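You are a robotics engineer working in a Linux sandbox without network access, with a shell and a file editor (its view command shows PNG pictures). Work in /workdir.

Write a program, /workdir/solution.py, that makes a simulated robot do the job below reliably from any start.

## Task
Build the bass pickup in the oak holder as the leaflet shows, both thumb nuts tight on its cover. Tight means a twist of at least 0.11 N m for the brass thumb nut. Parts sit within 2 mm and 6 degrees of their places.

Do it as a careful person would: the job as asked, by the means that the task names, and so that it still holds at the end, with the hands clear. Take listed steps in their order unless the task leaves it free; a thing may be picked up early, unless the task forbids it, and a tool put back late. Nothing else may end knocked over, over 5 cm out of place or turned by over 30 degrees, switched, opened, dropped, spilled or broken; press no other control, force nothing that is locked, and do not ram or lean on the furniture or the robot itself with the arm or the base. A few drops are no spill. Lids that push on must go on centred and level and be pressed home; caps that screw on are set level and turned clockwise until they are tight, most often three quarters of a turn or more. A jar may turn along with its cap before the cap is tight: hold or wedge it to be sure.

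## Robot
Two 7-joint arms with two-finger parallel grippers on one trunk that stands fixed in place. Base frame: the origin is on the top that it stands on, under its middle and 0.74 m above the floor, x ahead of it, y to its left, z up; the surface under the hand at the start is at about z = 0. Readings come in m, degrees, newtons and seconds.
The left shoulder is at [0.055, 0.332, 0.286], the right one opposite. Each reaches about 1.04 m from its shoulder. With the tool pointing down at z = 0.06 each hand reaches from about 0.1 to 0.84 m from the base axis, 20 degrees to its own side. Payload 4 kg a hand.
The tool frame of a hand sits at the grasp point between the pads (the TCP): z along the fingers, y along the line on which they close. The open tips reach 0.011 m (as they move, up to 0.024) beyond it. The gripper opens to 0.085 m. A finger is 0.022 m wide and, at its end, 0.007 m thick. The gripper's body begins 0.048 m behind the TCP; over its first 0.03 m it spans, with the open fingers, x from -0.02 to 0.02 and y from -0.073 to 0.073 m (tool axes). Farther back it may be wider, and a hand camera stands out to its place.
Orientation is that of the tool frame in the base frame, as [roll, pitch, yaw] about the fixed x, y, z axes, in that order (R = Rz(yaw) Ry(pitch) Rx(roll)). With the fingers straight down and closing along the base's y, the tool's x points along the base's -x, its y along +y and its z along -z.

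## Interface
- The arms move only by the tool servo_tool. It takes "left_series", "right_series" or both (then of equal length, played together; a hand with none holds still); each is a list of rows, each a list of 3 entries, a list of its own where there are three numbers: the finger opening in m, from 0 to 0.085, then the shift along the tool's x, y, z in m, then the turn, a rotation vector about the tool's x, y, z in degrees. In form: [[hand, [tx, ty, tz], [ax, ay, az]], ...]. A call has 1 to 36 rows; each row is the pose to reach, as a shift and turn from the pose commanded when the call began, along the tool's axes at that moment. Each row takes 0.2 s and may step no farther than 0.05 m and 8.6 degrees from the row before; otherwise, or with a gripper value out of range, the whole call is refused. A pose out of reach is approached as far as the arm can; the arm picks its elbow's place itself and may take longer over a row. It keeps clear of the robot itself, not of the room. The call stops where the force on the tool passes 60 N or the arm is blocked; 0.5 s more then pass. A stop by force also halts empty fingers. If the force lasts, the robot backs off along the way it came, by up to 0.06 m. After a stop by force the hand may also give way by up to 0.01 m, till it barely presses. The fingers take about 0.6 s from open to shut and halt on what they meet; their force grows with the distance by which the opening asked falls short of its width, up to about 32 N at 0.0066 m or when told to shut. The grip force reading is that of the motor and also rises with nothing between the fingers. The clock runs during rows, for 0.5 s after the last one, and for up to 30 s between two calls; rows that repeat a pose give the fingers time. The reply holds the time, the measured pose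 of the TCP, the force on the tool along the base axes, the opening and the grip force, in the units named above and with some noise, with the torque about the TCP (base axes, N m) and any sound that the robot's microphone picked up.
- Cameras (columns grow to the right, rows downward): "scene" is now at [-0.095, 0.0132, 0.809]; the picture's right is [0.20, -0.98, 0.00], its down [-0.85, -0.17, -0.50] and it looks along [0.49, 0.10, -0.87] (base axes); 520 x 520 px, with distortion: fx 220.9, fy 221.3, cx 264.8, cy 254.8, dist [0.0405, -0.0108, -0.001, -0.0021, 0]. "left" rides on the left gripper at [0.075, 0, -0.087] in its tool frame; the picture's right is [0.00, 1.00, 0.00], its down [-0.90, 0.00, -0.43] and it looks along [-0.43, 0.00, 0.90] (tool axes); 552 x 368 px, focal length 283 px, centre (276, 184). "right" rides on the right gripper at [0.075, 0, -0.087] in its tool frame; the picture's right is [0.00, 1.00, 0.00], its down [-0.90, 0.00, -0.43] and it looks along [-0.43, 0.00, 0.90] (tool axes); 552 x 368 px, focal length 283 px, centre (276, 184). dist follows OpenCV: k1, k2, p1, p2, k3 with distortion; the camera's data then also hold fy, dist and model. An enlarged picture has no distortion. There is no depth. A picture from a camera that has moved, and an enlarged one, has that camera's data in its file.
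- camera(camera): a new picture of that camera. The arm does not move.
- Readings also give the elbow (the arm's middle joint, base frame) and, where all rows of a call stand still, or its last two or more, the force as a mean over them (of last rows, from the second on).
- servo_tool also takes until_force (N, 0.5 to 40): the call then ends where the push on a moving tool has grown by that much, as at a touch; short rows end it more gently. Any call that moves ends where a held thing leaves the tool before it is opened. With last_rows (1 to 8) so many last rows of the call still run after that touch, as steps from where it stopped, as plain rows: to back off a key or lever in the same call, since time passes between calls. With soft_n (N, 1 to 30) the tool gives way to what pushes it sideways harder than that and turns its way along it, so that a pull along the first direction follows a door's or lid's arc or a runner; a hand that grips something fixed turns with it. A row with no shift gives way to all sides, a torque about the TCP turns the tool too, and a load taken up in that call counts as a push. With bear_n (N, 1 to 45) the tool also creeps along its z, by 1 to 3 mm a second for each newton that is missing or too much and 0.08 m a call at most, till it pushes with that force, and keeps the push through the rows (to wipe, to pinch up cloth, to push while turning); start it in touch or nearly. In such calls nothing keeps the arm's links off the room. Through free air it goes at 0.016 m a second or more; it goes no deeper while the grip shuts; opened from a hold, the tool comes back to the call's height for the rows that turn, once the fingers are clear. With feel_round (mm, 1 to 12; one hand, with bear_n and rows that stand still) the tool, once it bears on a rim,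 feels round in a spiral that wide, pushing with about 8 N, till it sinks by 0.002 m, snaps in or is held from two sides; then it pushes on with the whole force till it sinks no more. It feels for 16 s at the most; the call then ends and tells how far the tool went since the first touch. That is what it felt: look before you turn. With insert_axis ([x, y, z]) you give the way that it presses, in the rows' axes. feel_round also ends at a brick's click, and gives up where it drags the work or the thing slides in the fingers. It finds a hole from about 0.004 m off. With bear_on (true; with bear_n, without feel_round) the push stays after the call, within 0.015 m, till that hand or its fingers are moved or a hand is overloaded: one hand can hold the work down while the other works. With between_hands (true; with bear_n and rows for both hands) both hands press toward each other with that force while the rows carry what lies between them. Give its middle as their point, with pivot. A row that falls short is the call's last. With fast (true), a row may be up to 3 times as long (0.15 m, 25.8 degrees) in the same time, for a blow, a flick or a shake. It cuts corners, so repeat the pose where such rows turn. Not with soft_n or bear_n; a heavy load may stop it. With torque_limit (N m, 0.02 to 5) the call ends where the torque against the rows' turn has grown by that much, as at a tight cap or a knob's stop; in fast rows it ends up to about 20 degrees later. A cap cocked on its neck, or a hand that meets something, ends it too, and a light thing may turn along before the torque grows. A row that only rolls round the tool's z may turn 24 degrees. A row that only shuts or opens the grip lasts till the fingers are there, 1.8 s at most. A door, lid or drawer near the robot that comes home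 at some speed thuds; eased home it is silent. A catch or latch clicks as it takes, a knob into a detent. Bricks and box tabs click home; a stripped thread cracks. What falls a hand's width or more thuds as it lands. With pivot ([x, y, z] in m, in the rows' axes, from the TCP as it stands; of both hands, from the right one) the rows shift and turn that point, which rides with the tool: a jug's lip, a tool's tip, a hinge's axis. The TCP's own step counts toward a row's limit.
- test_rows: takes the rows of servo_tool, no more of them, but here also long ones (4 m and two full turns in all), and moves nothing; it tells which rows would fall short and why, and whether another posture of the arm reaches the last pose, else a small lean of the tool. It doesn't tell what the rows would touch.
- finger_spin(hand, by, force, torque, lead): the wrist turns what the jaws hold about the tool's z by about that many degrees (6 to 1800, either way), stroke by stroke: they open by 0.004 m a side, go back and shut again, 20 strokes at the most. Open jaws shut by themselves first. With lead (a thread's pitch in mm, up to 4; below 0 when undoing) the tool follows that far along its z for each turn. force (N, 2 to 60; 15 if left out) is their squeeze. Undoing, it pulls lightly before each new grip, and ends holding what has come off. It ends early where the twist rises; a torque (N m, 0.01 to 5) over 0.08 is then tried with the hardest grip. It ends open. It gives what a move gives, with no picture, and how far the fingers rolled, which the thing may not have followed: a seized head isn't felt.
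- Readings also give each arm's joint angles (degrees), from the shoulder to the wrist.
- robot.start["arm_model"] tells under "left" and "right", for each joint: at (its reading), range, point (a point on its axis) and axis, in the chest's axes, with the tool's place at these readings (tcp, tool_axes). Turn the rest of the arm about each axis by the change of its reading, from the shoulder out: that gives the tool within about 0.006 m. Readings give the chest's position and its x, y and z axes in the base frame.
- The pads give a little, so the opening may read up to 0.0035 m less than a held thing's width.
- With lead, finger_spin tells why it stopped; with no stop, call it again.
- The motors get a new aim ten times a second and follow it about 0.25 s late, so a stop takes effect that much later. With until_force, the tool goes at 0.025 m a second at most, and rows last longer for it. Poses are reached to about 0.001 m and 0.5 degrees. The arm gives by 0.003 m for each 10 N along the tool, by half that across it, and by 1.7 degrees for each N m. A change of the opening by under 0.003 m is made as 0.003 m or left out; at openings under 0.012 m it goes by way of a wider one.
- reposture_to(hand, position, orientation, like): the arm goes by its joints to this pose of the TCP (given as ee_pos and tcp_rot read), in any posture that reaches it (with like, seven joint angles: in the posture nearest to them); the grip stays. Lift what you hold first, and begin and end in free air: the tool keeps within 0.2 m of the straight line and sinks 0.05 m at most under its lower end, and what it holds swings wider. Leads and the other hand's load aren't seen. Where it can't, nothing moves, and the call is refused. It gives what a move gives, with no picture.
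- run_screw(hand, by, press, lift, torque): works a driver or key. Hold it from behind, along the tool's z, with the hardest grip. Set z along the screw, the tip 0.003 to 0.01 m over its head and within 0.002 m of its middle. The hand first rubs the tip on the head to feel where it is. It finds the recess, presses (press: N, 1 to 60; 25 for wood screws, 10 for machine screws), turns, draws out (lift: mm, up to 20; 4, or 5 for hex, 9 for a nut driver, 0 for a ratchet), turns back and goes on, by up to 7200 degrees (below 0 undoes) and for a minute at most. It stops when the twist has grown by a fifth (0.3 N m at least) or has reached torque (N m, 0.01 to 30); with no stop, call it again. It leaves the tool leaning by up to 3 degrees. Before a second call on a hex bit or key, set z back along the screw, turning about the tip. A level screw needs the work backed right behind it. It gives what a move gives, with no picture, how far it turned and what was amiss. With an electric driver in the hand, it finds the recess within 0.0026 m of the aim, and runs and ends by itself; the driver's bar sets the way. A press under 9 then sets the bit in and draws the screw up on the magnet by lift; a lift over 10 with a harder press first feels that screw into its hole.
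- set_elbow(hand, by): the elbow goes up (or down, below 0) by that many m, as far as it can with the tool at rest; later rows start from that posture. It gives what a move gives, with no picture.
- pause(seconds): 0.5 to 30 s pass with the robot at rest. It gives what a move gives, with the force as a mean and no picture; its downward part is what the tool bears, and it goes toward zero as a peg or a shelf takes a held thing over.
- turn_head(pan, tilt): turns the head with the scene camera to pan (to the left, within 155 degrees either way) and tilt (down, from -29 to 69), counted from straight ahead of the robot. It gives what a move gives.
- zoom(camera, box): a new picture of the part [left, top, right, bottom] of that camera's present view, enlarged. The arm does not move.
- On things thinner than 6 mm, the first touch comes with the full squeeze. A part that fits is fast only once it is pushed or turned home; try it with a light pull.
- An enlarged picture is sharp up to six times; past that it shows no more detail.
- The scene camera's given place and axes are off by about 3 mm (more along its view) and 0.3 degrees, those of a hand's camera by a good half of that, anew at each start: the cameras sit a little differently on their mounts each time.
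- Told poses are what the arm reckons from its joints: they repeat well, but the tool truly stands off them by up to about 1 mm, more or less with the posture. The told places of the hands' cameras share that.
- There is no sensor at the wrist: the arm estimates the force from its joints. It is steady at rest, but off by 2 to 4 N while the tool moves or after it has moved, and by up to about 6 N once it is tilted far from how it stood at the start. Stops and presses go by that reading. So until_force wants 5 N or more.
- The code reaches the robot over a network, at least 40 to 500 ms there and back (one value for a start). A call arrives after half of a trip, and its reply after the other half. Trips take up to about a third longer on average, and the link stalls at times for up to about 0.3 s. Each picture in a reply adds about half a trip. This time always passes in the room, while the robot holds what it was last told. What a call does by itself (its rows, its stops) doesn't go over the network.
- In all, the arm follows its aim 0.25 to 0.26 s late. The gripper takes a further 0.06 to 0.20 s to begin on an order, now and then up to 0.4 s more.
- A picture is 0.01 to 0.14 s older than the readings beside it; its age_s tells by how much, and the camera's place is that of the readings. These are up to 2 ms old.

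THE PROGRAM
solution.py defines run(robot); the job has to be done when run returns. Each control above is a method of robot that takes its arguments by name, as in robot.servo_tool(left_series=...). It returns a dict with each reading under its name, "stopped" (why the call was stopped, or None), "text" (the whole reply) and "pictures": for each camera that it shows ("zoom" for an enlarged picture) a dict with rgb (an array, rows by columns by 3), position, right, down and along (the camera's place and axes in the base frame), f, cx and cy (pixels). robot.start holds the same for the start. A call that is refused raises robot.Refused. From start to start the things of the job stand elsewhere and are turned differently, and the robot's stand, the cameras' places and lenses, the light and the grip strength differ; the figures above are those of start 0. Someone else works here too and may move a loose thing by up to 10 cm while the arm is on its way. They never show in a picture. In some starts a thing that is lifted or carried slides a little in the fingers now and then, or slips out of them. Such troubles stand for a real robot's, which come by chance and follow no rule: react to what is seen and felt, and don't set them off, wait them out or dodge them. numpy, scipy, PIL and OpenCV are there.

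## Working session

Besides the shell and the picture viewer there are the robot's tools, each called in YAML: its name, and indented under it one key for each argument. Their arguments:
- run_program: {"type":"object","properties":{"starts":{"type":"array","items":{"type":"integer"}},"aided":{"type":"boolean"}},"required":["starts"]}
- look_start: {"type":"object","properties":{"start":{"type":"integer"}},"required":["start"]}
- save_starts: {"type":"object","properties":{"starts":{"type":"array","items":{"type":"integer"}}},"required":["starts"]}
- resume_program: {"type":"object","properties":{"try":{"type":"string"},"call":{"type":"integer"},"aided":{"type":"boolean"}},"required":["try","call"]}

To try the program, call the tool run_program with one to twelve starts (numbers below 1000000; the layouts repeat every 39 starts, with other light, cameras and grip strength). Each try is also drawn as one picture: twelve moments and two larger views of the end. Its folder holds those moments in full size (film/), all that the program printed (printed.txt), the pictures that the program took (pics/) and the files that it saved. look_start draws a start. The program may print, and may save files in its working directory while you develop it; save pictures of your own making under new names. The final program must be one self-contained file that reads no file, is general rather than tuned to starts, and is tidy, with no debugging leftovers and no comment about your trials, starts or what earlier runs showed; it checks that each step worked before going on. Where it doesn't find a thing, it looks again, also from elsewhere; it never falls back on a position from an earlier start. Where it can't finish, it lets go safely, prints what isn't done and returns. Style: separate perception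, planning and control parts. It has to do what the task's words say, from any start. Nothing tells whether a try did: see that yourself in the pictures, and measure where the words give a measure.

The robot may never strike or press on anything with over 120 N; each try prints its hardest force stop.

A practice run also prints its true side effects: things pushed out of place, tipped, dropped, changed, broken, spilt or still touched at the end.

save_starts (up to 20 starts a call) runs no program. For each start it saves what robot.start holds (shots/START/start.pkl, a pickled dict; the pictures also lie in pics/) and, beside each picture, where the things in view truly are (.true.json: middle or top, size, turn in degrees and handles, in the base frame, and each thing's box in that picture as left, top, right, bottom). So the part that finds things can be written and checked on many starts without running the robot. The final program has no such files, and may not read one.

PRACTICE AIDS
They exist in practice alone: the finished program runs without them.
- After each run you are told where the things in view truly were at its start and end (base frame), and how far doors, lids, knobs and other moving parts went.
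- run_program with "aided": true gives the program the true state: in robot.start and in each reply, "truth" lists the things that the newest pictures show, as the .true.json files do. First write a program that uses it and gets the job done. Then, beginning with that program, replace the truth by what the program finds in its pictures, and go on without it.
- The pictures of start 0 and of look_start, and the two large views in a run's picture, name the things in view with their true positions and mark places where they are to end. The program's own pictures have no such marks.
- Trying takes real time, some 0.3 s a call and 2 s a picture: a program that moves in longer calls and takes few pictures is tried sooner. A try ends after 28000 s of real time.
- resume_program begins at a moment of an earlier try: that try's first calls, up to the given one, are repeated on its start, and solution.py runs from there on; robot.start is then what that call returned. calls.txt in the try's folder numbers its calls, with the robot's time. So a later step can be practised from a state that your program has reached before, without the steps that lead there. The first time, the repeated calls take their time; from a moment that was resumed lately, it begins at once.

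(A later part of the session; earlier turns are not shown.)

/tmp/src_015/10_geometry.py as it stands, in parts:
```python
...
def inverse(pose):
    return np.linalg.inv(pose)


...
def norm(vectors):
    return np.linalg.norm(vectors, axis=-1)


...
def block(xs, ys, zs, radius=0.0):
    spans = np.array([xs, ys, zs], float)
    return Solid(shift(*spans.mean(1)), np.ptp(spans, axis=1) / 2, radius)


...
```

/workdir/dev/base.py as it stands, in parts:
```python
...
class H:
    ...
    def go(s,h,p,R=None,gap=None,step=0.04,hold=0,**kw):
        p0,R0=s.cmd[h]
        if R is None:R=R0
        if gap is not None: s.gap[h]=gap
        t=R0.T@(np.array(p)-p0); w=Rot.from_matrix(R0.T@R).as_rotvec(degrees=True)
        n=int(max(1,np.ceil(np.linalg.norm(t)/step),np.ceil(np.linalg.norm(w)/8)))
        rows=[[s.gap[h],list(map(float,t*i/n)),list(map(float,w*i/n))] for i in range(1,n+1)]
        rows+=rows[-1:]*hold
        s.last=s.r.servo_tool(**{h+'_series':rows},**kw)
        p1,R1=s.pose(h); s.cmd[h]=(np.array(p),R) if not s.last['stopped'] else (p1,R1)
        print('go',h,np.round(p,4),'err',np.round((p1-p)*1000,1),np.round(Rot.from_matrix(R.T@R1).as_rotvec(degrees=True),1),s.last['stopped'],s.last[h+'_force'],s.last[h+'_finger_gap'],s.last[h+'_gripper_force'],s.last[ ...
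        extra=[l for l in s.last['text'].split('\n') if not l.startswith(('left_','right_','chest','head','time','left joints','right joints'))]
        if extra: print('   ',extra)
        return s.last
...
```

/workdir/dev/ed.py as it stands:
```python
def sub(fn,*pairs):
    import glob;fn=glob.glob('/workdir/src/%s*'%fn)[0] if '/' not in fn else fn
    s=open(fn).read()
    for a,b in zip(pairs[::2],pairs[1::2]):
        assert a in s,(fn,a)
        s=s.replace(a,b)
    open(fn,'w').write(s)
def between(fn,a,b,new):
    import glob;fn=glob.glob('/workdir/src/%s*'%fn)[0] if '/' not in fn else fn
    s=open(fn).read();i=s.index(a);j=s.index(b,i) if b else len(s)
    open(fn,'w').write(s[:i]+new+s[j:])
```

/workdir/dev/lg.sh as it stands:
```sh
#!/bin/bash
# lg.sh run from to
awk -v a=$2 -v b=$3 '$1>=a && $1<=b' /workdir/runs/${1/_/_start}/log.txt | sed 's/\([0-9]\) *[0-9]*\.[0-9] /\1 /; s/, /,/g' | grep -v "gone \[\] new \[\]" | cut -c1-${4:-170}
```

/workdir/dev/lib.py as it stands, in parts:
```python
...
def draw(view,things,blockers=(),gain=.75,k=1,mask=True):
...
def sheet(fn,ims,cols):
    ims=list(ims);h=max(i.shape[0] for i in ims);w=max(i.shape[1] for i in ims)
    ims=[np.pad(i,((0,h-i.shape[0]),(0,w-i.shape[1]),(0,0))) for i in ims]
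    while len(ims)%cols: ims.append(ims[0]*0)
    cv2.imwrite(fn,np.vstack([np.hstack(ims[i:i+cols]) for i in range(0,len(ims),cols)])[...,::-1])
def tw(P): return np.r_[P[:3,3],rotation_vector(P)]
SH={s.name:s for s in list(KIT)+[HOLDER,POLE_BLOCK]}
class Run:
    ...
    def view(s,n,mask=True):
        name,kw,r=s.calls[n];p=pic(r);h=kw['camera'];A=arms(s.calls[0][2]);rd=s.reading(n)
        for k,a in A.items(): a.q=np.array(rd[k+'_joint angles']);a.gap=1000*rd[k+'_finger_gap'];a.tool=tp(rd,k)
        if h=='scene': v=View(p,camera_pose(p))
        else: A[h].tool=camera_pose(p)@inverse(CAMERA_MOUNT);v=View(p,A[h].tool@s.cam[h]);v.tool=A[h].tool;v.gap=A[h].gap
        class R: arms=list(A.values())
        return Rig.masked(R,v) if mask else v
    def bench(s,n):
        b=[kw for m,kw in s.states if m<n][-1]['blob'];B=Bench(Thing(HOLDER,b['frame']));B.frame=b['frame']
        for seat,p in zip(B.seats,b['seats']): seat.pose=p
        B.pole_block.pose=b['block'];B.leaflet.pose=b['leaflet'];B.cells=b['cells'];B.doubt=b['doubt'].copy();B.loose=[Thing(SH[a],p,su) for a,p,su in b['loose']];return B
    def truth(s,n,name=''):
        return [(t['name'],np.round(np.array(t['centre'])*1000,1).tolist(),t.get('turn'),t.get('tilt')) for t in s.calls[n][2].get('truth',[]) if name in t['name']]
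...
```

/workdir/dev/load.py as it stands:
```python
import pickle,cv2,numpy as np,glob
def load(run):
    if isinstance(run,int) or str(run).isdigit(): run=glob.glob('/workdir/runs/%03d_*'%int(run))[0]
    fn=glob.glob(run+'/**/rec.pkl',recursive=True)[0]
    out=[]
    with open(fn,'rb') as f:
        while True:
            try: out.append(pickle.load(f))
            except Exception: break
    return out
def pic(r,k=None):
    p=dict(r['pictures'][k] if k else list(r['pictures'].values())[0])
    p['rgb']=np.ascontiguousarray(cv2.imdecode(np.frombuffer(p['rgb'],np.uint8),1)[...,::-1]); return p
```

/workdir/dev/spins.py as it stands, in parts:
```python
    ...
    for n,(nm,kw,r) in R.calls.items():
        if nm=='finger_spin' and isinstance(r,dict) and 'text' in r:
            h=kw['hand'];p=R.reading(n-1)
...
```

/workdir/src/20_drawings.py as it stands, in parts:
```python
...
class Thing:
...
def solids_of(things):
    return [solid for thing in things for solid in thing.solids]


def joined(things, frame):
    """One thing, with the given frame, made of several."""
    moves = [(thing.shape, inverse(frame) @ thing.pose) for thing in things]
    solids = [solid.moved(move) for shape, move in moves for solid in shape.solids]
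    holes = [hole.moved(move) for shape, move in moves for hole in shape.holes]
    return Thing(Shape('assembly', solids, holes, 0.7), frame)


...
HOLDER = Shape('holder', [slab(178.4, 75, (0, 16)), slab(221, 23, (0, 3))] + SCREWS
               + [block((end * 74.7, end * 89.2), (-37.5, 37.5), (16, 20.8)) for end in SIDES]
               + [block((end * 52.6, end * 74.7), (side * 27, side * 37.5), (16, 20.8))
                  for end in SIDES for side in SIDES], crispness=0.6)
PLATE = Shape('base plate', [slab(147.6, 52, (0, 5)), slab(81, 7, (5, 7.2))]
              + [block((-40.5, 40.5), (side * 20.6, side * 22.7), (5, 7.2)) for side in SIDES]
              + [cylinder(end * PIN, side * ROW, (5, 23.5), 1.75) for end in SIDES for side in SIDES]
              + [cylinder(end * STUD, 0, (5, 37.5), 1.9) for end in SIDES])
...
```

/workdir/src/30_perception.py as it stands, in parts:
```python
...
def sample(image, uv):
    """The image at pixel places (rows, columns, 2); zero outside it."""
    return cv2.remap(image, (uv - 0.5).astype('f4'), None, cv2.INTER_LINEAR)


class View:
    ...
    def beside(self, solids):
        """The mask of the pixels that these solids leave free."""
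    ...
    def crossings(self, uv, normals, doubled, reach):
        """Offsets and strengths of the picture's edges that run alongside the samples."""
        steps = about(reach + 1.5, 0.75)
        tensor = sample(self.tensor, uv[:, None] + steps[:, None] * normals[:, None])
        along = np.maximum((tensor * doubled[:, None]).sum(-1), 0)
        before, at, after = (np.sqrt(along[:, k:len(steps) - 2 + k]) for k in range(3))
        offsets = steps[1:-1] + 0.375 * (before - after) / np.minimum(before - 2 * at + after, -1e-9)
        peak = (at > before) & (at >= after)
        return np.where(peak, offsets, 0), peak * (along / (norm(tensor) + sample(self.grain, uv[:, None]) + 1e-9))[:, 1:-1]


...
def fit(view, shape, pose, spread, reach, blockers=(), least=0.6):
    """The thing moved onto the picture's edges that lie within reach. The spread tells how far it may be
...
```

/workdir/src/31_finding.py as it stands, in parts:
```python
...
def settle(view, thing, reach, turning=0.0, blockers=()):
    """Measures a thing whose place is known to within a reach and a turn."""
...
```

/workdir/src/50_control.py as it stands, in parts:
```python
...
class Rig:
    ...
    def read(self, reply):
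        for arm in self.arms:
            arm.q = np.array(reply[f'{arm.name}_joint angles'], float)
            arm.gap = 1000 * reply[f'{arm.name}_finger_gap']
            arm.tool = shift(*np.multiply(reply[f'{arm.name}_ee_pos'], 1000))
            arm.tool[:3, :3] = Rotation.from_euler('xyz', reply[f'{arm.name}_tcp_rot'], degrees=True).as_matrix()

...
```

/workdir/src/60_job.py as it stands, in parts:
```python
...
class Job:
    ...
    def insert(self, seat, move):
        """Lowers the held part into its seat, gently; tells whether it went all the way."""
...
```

View /workdir/pics/s0.png

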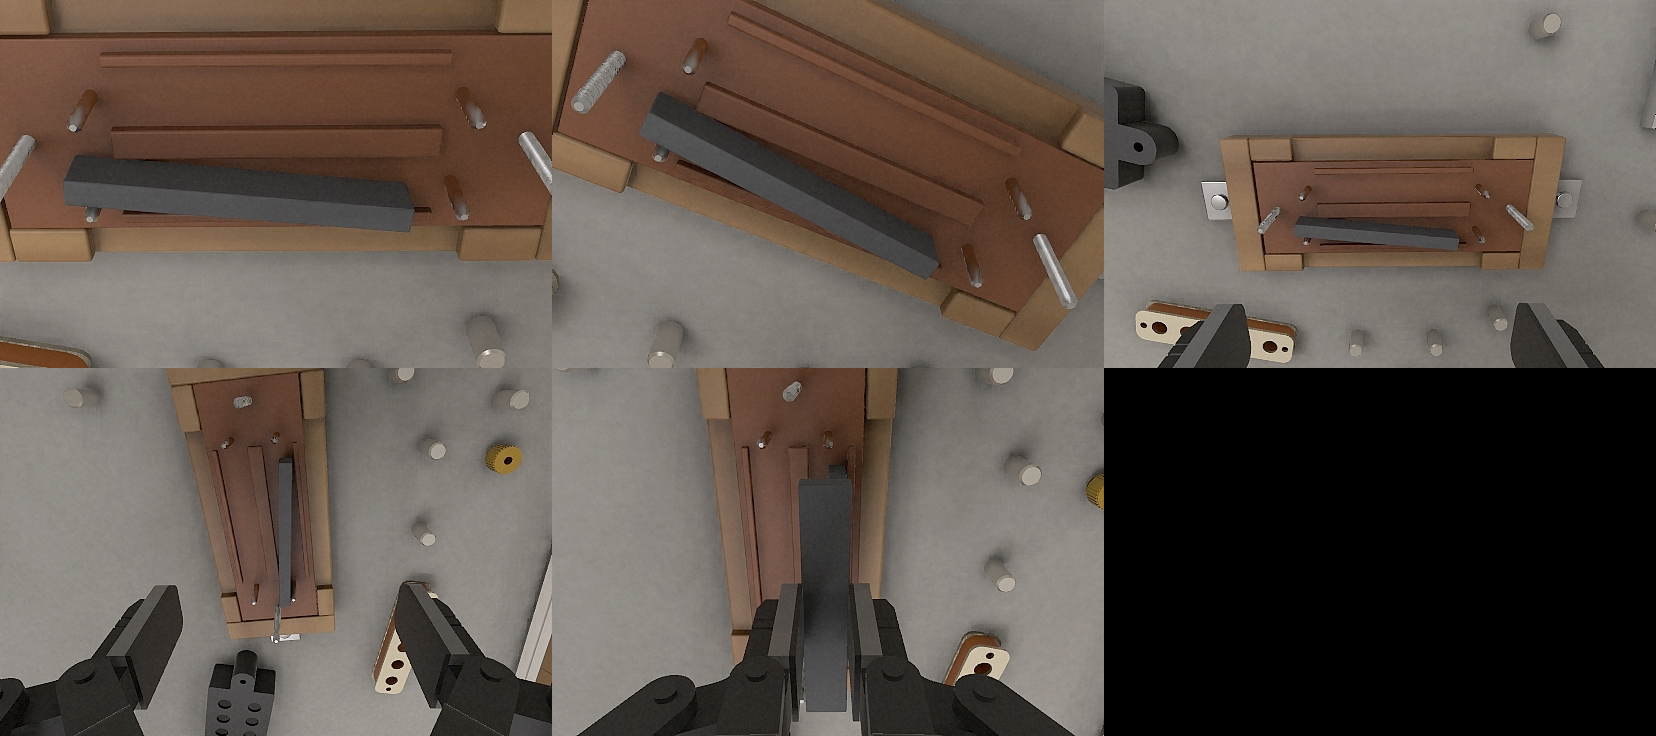

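```bash
cd /workdir; cat > dev/slips.py <<'E'
from lib import *
import sys,re,glob
for d in sorted(sum([glob.glob('runs/%s*_start*'%a) for a in sys.argv[1:]],[])):
    try: R=Run(d)
    except Exception as e: continue
    ns=sorted(R.calls);prev=None
    for n in ns:
        nm,kw,r=R.calls[n]
        if not isinstance(r,dict) or 'left_finger_gap' not in r: continue
        if prev is not None and nm!='finger_spin':
            for h in('left','right'):
                g0,g1=prev[h+'_finger_gap'],r[h+'_finger_gap']
                asked=kw.get(h+'_series',[[None]])[-1][0]
                if g0>0.006 and g1<g0-0.004 and prev[h+'_gripper_force']>10 and (asked in(None,0)):
                    name={9:'pole',14:'x',22:'coil',51:'y'}
                    p0=np.array(prev[h+'_ee_pos'])*1000;p1=np.array(r[h+'_ee_pos'])*1000
                    T0=[t for t in prev.get('truth',[]) if norm(np.array(t['centre'])*1000-p0)<55 and abs(min(t['size'][:2])-g0)<.004]
                    T0.sort(key=lambda t:-t['centre'][2])
                    nme=T0[0]['name'] if T0 else '?'
                    old=[np.array(t['centre']) for t in prev.get('truth',[])]
                    new=[]
                    for m in range(n+1,min(n+9,ns[-1])):
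                        rr=R.calls.get(m,(0,0,{}))[2]
                        new=[t for t in (rr.get('truth',[]) if isinstance(rr,dict) else []) if t['name']==nme and all(norm(np.array(t['centre'])-o)>.003 for o in old)] or new
                    print(d[5:].replace('start',''),n,nm[:5],nme,'z0 %.0f z1 %.0f'%(p0[2],p1[2]),[(np.round(np.array(t['centre'])*1000).astype(int).tolist(),t.get('tilt')) for t in new][:2])
        prev=r
E
python3 dev/slips.py 01 | cut -c1-150
```

```text
014_4 43 repos pickup base plate z0 996 z1 918 [([122, 384, 33], 13)]
015_5 37 repos pickup base plate z0 96 z1 94 [([299, -41, 34], 12)]
017_13 595 servo steel pole z0 105 z1 46 [([179, 284, 5], 90)]
017_13 617 repos steel pole z0 106 z1 104 [([261, 161, 5], 90)]
017_9 53 servo bar magnet z0 27 z1 72 []
018_0 66 servo bar magnet z0 27 z1 71 [([532, -228, 3], 0)]
018_0 256 servo steel pole z0 33 z1 105 [([366, 358, 5], 90)]
018_10 302 repos steel pole z0 105 z1 101 [([174, 58, 5], 90)]
018_17 51 repos bar magnet z0 99 z1 99 [([345, 69, 29], 90)]
018_17 120 servo bar magnet z0 98 z1 78 [([375, -182, 3], 0)]
018_17 592 servo bar magnet z0 27 z1 97 [([539, -202, 3], 180)]
018_17 664 servo bar magnet z0 28 z1 72 [([9, 115, 3], 0)]
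018_17 674 servo bar magnet z0 28 z1 100 [([112, 111, 3], 180)]
018_32 67 repos bar magnet z0 100 z1 107 [([305, 18, 4], 0)]
```

```bash
cd /workdir; dev/lg.sh 018_12 20 110 200 | grep -v "register\|remeasure"
```

```text
  24 look_at [[332.5,275.4,0.0],250] -> view
  24 survey [333.5,276.9,1.0,0.0,-0.0,89.9] leaflet 0.92 block 0.48 {'base plate': 1,'cover': 1,'coil': 1,'magnet': 2,'thumb nut': 2,'pole': 7}
  24 fetching [base plate@[162.0,113.8,18.7] h88 up1.00 s0.65,Move(right [162.0,113.8,21.2] tilt0 yaw88 gap68 c3.0)]
  26 fetching [base plate@[161.0,113.2,19.3] h88 up1.00 s0.70,Move(right [161.0,113.2,21.8] tilt0 yaw88 gap68 c2.3)]
  28 lower -0.7 err [-0.4 -1. ] z 21.1
  32 held [0.6,0.0,0.7,0.0,-0.1,-0.1] s0.56
  32 bring [base plate] -> Move(right [334.4,276.7,37.4] tilt-0 yaw90 gap56 c0.2)
  34 lower 0.1 err [ 0.2 -0. ] z 46.3
  35 held [-0.4,-0.0,-0.4,0.0,0.1,0.0] s0.56
  37 lower 4.3 err [ 0.5 -0.2] z 41.3
  39 lower -0.2 err [-0.8  0.2] z 46.6
  40 held [-0.0,0.0,0.0,0.1,-0.1,0.0] s0.57
  42 lower 5.2 err [-0.5  1.2] z 42.4
  44 lower 0.0 err [-0.  -0.9] z 47.0
  45 held [0.0,-0.0,-0.0,-0.1,0.1,-0.0] s0.55
  47 lower 4.7 err [-0.  0.] z 41.8
  49 lower -0.1 err [-0.5 -0.1] z 46.8
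  50 held [-0.0,0.0,0.0,-0.0,-0.1,0.0] s0.59
  52 lower 6.0 err [0.4 0.7] z 42.7
  54 lower -0.1 err [ 0.3 -0.9] z 46.4
  55 held [0.0,0.0,0.0,0.1,-0.0,-0.0] s0.59
  57 lower 4.9 err [-0.2 -0.5] z 42.1
  59 lower 0.2 err [-0.3 -0.7] z 47.2
  60 held [0.0,-0.0,-0.0,-0.0,-0.0,0.0] s0.59
  62 lower 5.5 err [-0.2  0. ] z 42.6
  64 lower -0.5 err [-0.4  0.3] z 46.4
  65 held [0.0,-0.0,0.0,-0.0,0.0,0.0] s0.61
  67 lower 5.7 err [ 0.3 -0.3] z 42.8
  69 lower -0.1 err [ 0.4 -0.9] z 46.8
  70 held [-0.0,0.0,0.0,0.0,-0.0,0.0] s0.60
  72 lower 5.7 err [0.2 0.2] z 42.6
  73 insert base plate False
  74 setting_down Move(right [153.6,56.8,20.9] tilt-0 yaw60 gap64 c3.2)
  76 lower 2.6 err [-0.7  0.5] z 21.5
  79 attempt == base plate open
  81 inspect False [0.7,-0.5,0.2,0.1,-0.1,-0.1] s0.07
  83 inspect False [0.4,-0.1,0.4,-0.1,-0.2,-0.1] s0.07
  85 look_at [[334.4,277.3,16.8],210] -> view
  85 attempt == base plate open
  85 fetching [base plate@[152.9,57.3,18.8] h60 up1.00 s0.60,Move(right [152.9,57.3,21.3] tilt0 yaw60 gap68 c4.9)]
  88 fetching [base plate@[152.9,57.2,19.2] h60 up1.00 s0.70,Move(right [152.9,57.2,21.7] tilt0 yaw60 gap68 c2.8)]
  90 lower -0.5 err [-0.5 -0.2] z 21.2
  94 held [0.8,0.0,1.0,0.0,0.1,-0.2] s0.62
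  94 bring [base plate] -> Move(right [333.4,290.5,36.9] tilt0 yaw90 gap56 c0.8)
  96 lower -0.6 err [ 0.1 -0.5] z 45.1
  97 held [-0.1,0.0,-0.1,0.0,-0.0,0.0] s0.61
  99 lower 5.3 err [0.8 1.2] z 41.5
 101 lower 0.2 err [-0.7 -0. ] z 46.2
 102 held [-0.3,0.0,0.3,-0.0,0.6,-0.0] s0.49
 104 lower 5.3 err [-1.1 -0.5] z 41.8
 106 lower -0.1 err [-0.4 -0.4] z 45.7
 107 held [0.2,-0.0,-0.4,0.0,-0.6,0.0] s0.51
 109 lower 5.2 err [ 0.3 -0.1] z 41.6
```

```bash
cd /workdir; python3 - <<'E'
import sys;sys.path.insert(0,'/workdir/dev')
from lib import *
R=Run('018_12')
for n in (24,32,35,37,40,42,81,85): print(n,R.calls[n][0],[t for t in R.truth(n) if abs(t[1][0]-334)<60 and abs(t[1][1]-277)<100 and 'pole' not in t[0][-5:] or t[1][2]>15 and 'pole' in t[0][-5:]])
print([t for t in R.calls[24][2]['truth'] if 'holder' in t['name']])
B=R.bench(30)
sheet('pics/s0.png',[draw(R.view(n),[Thing(HOLDER,B.frame)] if n in(24,) else [],k=1,mask=False) for n in (24,32,35,81,83,85) if R.calls[n][0]=='zoom'],3)
E
```

```text
24 zoom []
32 zoom [('pickup base plate', [333.0, 277.0, 93.0], None, 0), ('brass thumb nut', [390.0, 220.0, 6.0], None, 0)]
35 zoom [('pickup base plate', [335.0, 277.0, 44.0], None, 0), ('brass thumb nut', [390.0, 220.0, 6.0], None, 0)]
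37 servo_tool [('pickup base plate', [334.0, 278.0, 39.0], None, 0), ('brass thumb nut', [390.0, 220.0, 6.0], None, 0)]
40 zoom [('pickup base plate', [332.0, 279.0, 44.0], None, 0), ('brass thumb nut', [390.0, 220.0, 6.0], None, 0)]
42 servo_tool [('pickup base plate', [334.0, 282.0, 40.0], None, 0), ('brass thumb nut', [390.0, 220.0, 6.0], None, 0)]
81 zoom [('brass thumb nut', [390.0, 220.0, 6.0], None, 0)]
85 zoom [('brass thumb nut', [390.0, 220.0, 6.0], None, 0)]
[]
```

View /workdir/pics/s0.png

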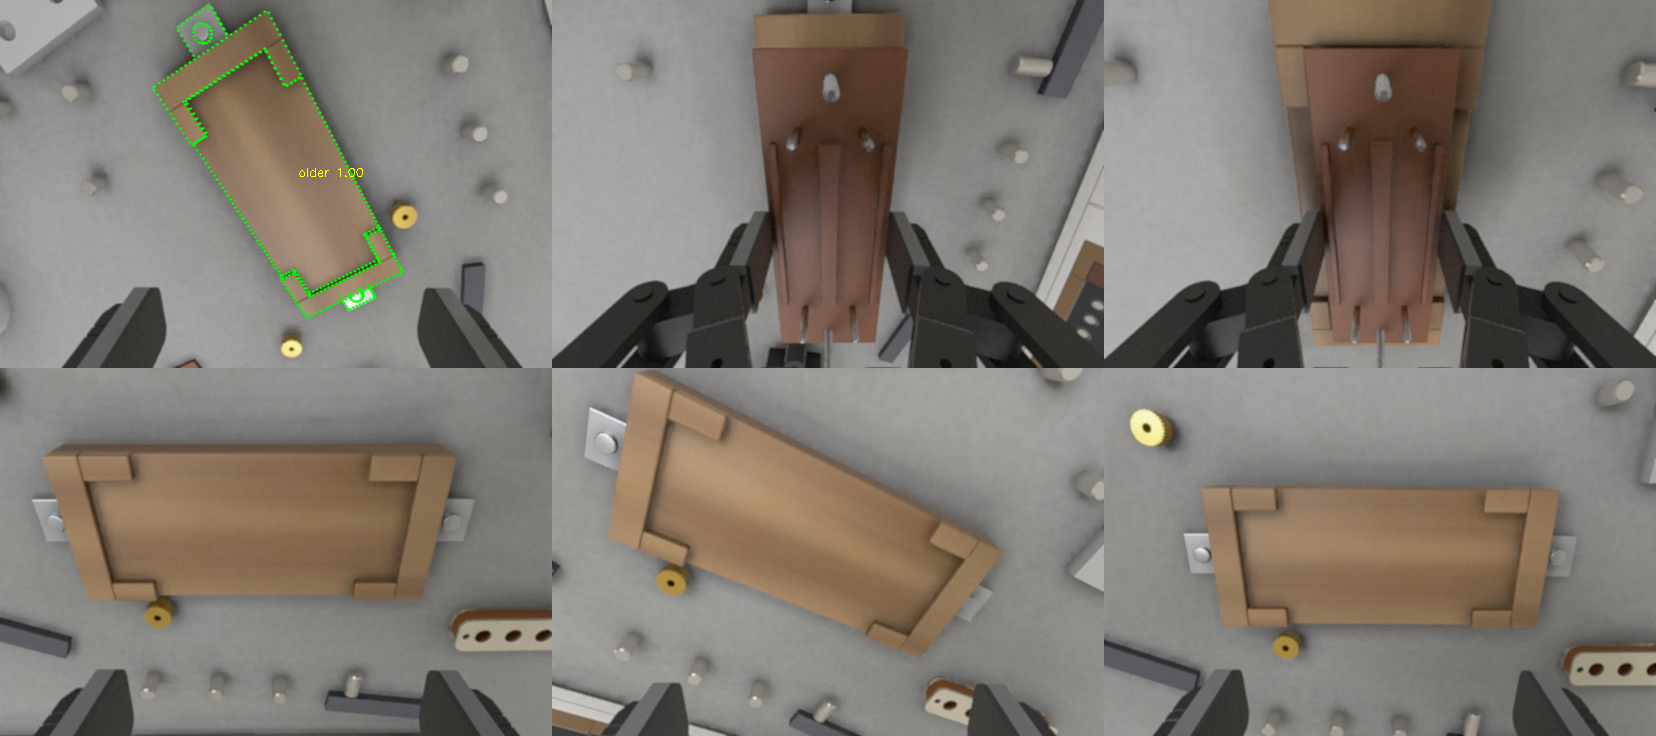

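```bash
cd /workdir; dev/lg.sh 018_12 24 110 200 | grep "register" | head -20; python3 dev/show.py 1 018_12:32,35,40,45,94,97 >/dev/null; cat dev/show.py
```

```text
  24 register s0.90 d=[1.5,-1.0,1.0,0.0,-0.0,-0.2]
  32 register s0.75 d=[0.4,-0.9,-0.1,-0.0,0.0,0.3]
  35 register s0.75 d=[1.2,0.9,0.2,0.0,0.0,-0.4]
  40 register s0.72 d=[2.1,-0.2,0.1,-0.0,-0.0,-0.0]
  45 register s0.61 d=[0.9,-0.0,-0.0,0.0,0.0,-0.0]
  50 register s0.65 d=[1.6,-0.1,-0.4,-0.0,-0.0,-0.0]
  55 register s0.74 d=[0.7,-0.0,0.5,0.0,0.0,0.0]
  60 register s0.54 d=[1.9,0.1,-0.1,-0.0,0.0,-0.0]
  65 register s0.76 d=[1.8,-0.0,-0.0,-0.0,-0.0,0.0]
  70 register s0.65 d=[0.7,0.1,-0.2,-0.0,0.0,-0.0]
  81 register s0.35 d=[2.9,0.1,-0.3,-0.0,-0.0,-0.0]
  83 register s0.38 d=[0.2,0.1,0.0,-0.0,-0.0,0.0]
  94 register s0.12 d=[0.0,-0.0,0.0,0.0,0.0,0.0]
  97 register s0.78 d=[1.1,-0.4,0.2,0.0,0.0,-0.0]
 102 register s0.84 d=[-0.1,0.0,0.2,-0.0,0.0,-0.0]
 107 register s0.65 d=[-0.4,-0.1,-0.0,-0.0,0.0,-0.0]
exec(open('/workdir/dev/lib.py').read())
# show.py run:call,call ...   draws the noted fits on the pictures
ims=[];k=float(sys.argv[1])
for a in sys.argv[2:]:
    r,ns=a.split(':');R=Run(r)
    for n in map(int,ns.split(',')):
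        v=R.view(n);th=[Thing(SH[kw['shape']],kw['pose'],kw['support']) for m,kw in R.fits if m==n and kw['shape'] in SH]
        im=draw(v,th,k=k,gain=.6);cv2.putText(im,f'{r}:{n}',(5,15),0,.5,(255,0,0),1);ims.append(im)
sheet('pics/s0.png',ims,3 if k<1.3 else 2)
```

View /workdir/pics/s0.png

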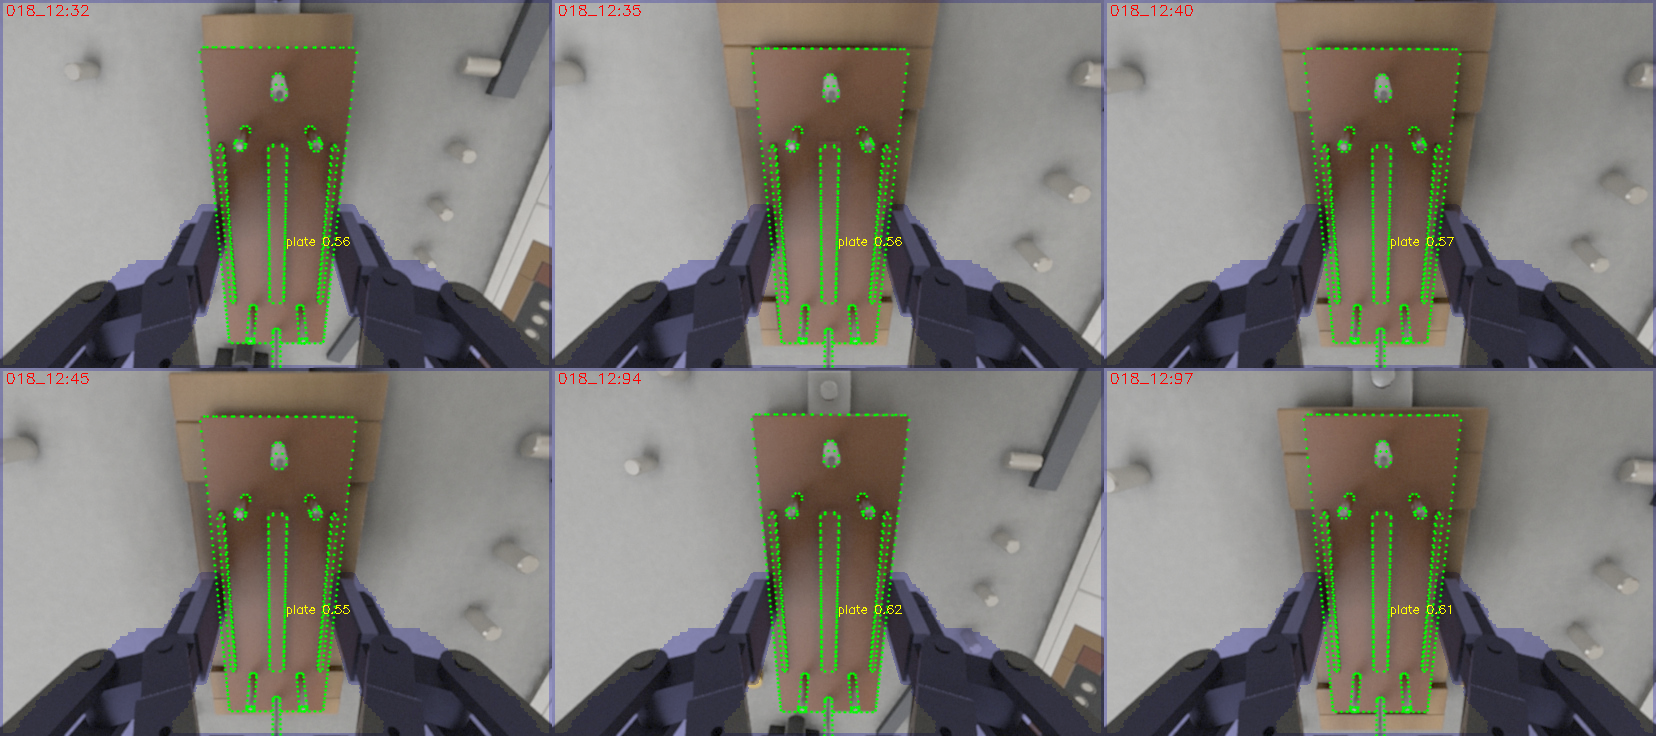

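```bash
cd /workdir; python3 - <<'E'
import sys;sys.path.insert(0,'/workdir/dev')
from lib import *
R=Run('018_12');ims=[]
for n in (35,40,55,65):
    v=R.view(n);f=[kw for m,kw in R.fits if m==n]
    held=[Thing(PLATE,kw['pose']) for kw in f if kw['by']=='measure_held'][-1]
    v.usable&=v.beside(held.solids)
    th=[Thing(HOLDER,kw['pose'],kw['support']) for kw in f if kw['by']=='register']
    print(n,tw(th[0].pose))
    ims.append(draw(v,th,k=2,gain=.6)[:,330:780])
sheet('pics/s0.png',ims,4)
E
```

```text
35 [333.5 278.5   1.   -0.    0.   89.9]
40 [333.7 280.5   1.2   0.    0.   89.8]
55 [333.8 283.8   1.2  -0.    0.   89.8]
65 [333.8 287.6   1.2   0.   -0.   89.8]
```

View /workdir/pics/s0.png

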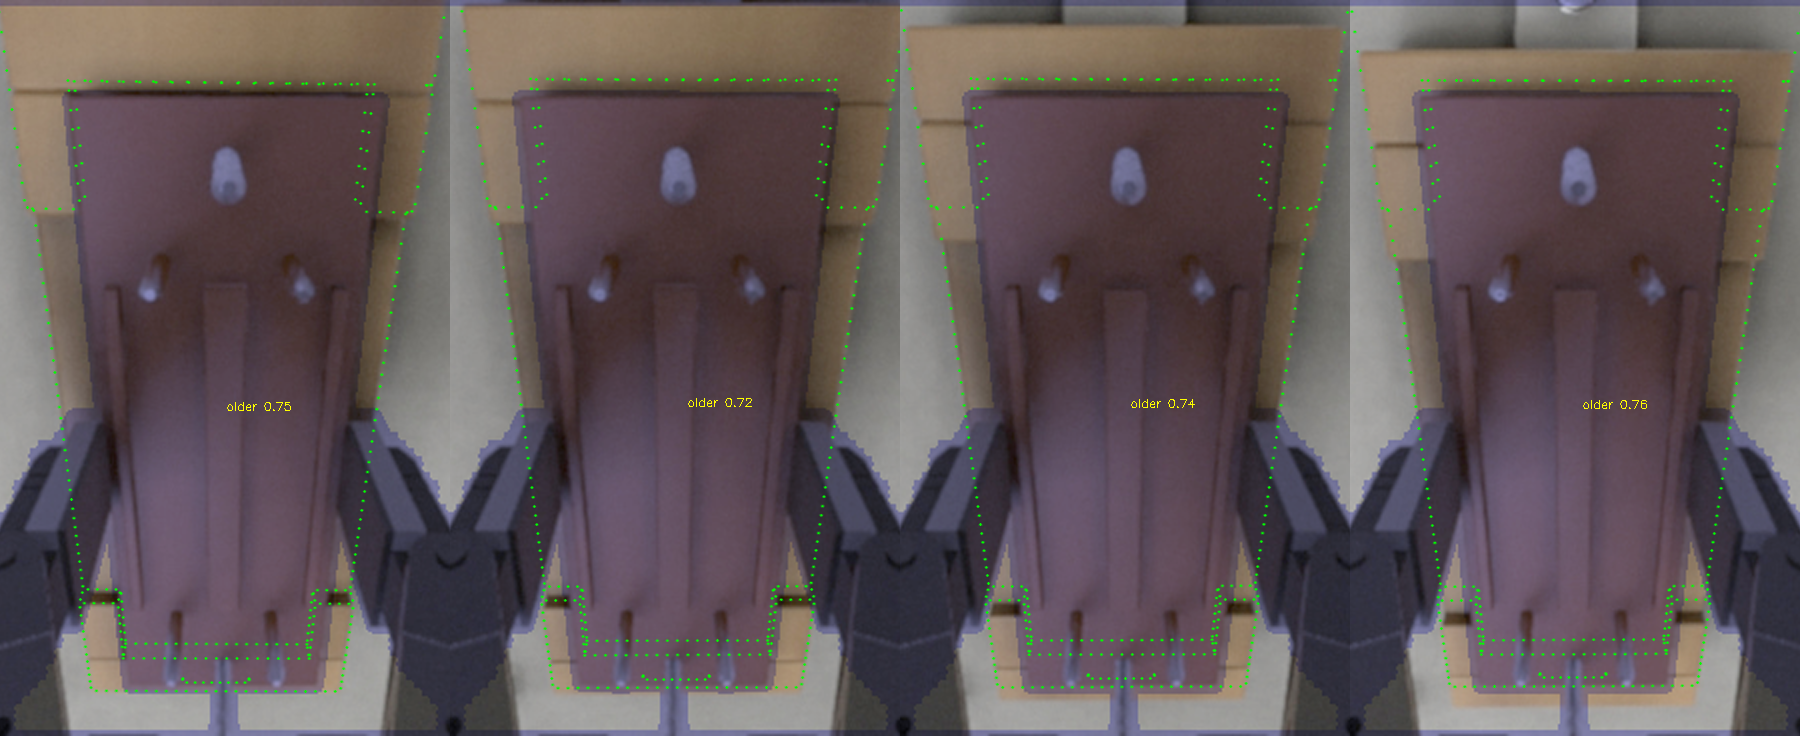

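```bash
cd /workdir; cat > /tmp/e.py <<'E'
exec(open('/workdir/dev/ed.py').read())
sub('30',"""        tensor = sample(self.tensor, uv[:, None] + steps[:, None] * normals[:, None])
""","""        places = uv[:, None] + steps[:, None] * normals[:, None]
        tensor = sample(self.tensor, places)
""","""peak = (at > before) & (at >= after)
""","""peak = (at > before) & (at >= after) & (sample(self.usable, places[:, 1:-1]) > 0)
""")
sub('20',"[block((end * 52.6, end * 74.7), (side * 27","[block((end * 52.6, end * 74.2), (side * 27")
E
python3 /tmp/e.py; cat > dev/regev.py <<'E'
from lib import *
import sys,glob
out=[]
for name in sys.argv[2:]:
    R=Run(name);anchor=R.states[0][1]['blob']['frame']
    ns=sorted({m for m,kw in R.fits if kw['by']=='register' and m>R.states[0][0]})
    if name=='018_12': ns=[n for n in ns if n<110]
    else: ns=ns[:3]+ns[3:130:int(sys.argv[1])]
    for n in ns:
        try: B=R.bench(n);v=R.view(n)
        except Exception as e: continue
        f=[kw for m,kw in R.fits if m==n];held=[Thing(SH[kw['shape']],kw['pose']) for kw in f if kw['by']=='measure_held'][-1:]
        bl=solids_of(held);v.usable&=v.beside(bl);old=[kw for kw in f if kw['by']=='register'][0]
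        S=joined(B.built,B.frame).shape
        a=fit(v,S,anchor,[1.5,1.5,1,.05,.05,.4],2.5,bl,least=.15)
        r=settle(v,Thing(S,anchor),3,.75,bl);b=fit(v,S,r.pose,[2,2,1,.05,.05,.5],1.,bl,least=.15)
        g=lambda p:tw(inverse(anchor)@p)[[0,1,2,5]]
        out.append((name,n,held[0].shape.name if held else '-',g(old['pose']),old['support'],g(a.pose),a.support,g(b.pose),b.support))
pickle.dump(out,open('/tmp/reg_%s.pkl'%sys.argv[2],'wb'))
E
export OMP_NUM_THREADS=1 OPENBLAS_NUM_THREADS=1; (python3 dev/regev.py 5 018_12 018_0 018_2 018_6 018_10 018_17 & python3 dev/regev.py 5 018_18 018_19 018_20 018_24 018_29 018_32; wait) 2>&1 | tail -3
cat > dev/regsum.py <<'E'
import pickle,numpy as np,glob
np.set_printoptions(precision=1,suppress=True)
o=sum([pickle.load(open(f,'rb')) for f in glob.glob('/tmp/reg_*.pkl')],[])
print(len(o))
for k,nm in((3,'old'),(5,'anchor'),(7,'scan')):
    d=np.array([x[k] for x in o if x[0]!='018_12']);print(nm,d.std(0).round(2).tolist(),abs(d).max(0),np.mean([x[k+1] for x in o]).round(3))
for x in o:
    if abs(x[5]-x[7])[:2].max()>.5 or x[0]=='018_12': print(x[0],x[1],x[2],x[3],'%.2f'%x[4],x[5],'%.2f'%x[6],x[7],'%.2f'%x[8])
E
python3 dev/regsum.py | head -60
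```

```text
151
old [0.82, 0.94, 0.56, 0.21] [2.8 3.  1.7 1. ] 0.668
anchor [0.79, 0.81, 0.75, 0.18] [2.6 2.3 5.3 0.7] 0.649
scan [0.84, 0.94, 0.58, 0.22] [2.8 2.9 1.9 1. ] 0.669
018_20 65 magnet [ 0.7  1.7  0.6 -0.1] 0.72 [ 1.5  0.8 -5.3 -0.4] 0.49 [ 0.7  1.7  0.6 -0.1] 0.72
018_29 134 coil [-1.2 -0.3 -0.2  0.1] 0.62 [-0.3 -0.1  0.8  0. ] 0.56 [-1.1 -0.3 -0.   0.1] 0.65
018_29 379 pole [-0.3 -0.9  0.7 -1. ] 0.36 [-0.7 -0.3  0.5 -0.1] 0.46 [-0.1 -0.8  1.  -1. ] 0.36
018_32 290 pole [-0.9 -2.4  0.2  0. ] 0.72 [-1.2 -1.6 -0.2  0.6] 0.26 [-0.9 -2.4  0.3 -0. ] 0.72
018_32 316 - [-0.7 -2.7  0.6  0.1] 0.77 [-1.7 -1.3 -2.5  0.2] 0.23 [-0.7 -2.7  0.6  0.1] 0.76
018_32 379 pole [ 0.  -2.2 -0.1  0.4] 0.66 [-0.6 -1.7  0.8 -0.2] 0.36 [ 0.  -2.2 -0.1  0.4] 0.63
018_32 447 cover [-1.1 -3.   0.1 -0. ] 0.56 [-1.2  1.7 -1.   0. ] 0.27 [-1.2 -2.9 -0.2  0. ] 0.78
018_12 32 base plate [ 0.4 -0.9 -0.1  0.3] 0.75 [ 0.3 -0.6  0.3  0.2] 0.80 [ 0.3 -0.8  0.3  0.3] 0.82
018_12 35 base plate [ 1.6  0.   0.1 -0. ] 0.75 [1.1 0.  0.  0. ] 0.75 [1.1 0.  0.  0. ] 0.75
018_12 40 base plate [ 3.6 -0.1  0.2 -0. ] 0.72 [ 0.7 -0.1  0.3 -0.1] 1.01 [ 0.7 -0.1  0.3 -0.1] 1.01
018_12 45 base plate [ 4.6 -0.2  0.2 -0.1] 0.61 [ 0.3 -0.2  0.2 -0. ] 0.88 [ 0.3 -0.2  0.2 -0. ] 0.88
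018_12 50 base plate [ 6.2 -0.3 -0.2 -0.1] 0.65 [ 0.4 -0.3 -0.2 -0. ] 0.94 [ 0.4 -0.3 -0.2 -0. ] 0.94
018_12 55 base plate [ 6.9 -0.3  0.3 -0. ] 0.74 [ 0.5 -0.3  0.1 -0. ] 0.94 [ 0.5 -0.3  0.1 -0. ] 0.94
018_12 60 base plate [ 8.9 -0.2  0.2 -0. ] 0.54 [ 0.5 -0.3  0.2  0. ] 0.95 [ 0.5 -0.3  0.2  0. ] 0.95
018_12 65 base plate [10.7 -0.3  0.2 -0. ] 0.76 [ 0.8 -0.3  0.3 -0. ] 0.89 [ 0.8 -0.3  0.3 -0. ] 0.90
018_12 70 base plate [11.4 -0.1  0.1 -0. ] 0.65 [ 0.8 -0.1  0.2 -0. ] 0.87 [ 0.7 -0.1  0.2 -0. ] 0.88
018_12 81 - [14.3  0.  -0.3 -0. ] 0.35 [-0.1  0.1 -0.2 -0. ] 0.72 [-0.1  0.1 -0.2 -0. ] 0.72
018_12 83 - [14.4  0.1 -0.3 -0. ] 0.38 [-0.1  0.2 -0.3 -0. ] 0.74 [-0.1  0.2 -0.3 -0. ] 0.74
018_12 94 base plate [15.9  2.9 -0.9 -2.1] 0.12 [ 2.3 -0.4  0.  -0. ] 0.33 [ 2.4  0.4 -0.  -0.5] 0.29
018_12 97 base plate [15.5 -0.2 -0.1 -0. ] 0.78 [ 0.9 -0.2  0.2 -0. ] 0.82 [ 0.9 -0.2  0.2 -0. ] 0.81
018_12 102 base plate [15.4 -0.2  0.1 -0. ] 0.84 [ 0.9 -0.2  0.3 -0. ] 0.88 [ 0.9 -0.2  0.3 -0. ] 0.88
018_12 107 base plate [15.  -0.3  0.1 -0.1] 0.65 [ 0.7 -0.3  0.1 -0.1] 0.85 [ 0.7 -0.3  0.1 -0.1] 0.85
018_2 234 pole [-2.3  1.3 -1.7  0.2] 0.54 [-0.9  1.  -0.1 -0.1] 0.22 [-2.3  1.3 -1.7  0.3] 0.54
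018_2 260 - [-2.8  0.4 -0.6  0. ] 0.55 [-1.4  0.4 -0.5 -0. ] 0.35 [-2.8  0.4 -0.6 -0. ] 0.54
018_6 403 thumb nut [-1.1 -0.1  1.1 -0.1] 0.43 [-1.1 -0.1  1.1 -0.1] 0.44 [-2.4  0.3  0.7 -0.6] 0.35
018_10 501 - [-0.7  0.7  0.3 -0.2] 0.44 [-1.5  0.7  0.6 -0.1] 0.44 [-0.9  0.7  0.4 -0.1] 0.44
018_17 34 base plate [-2.4  2.4 -0.8 -0.6] 0.00 [ 0. -0.  0.  0.] 0.00 [-2.4  2.4  0.  -0.6] 0.00
```

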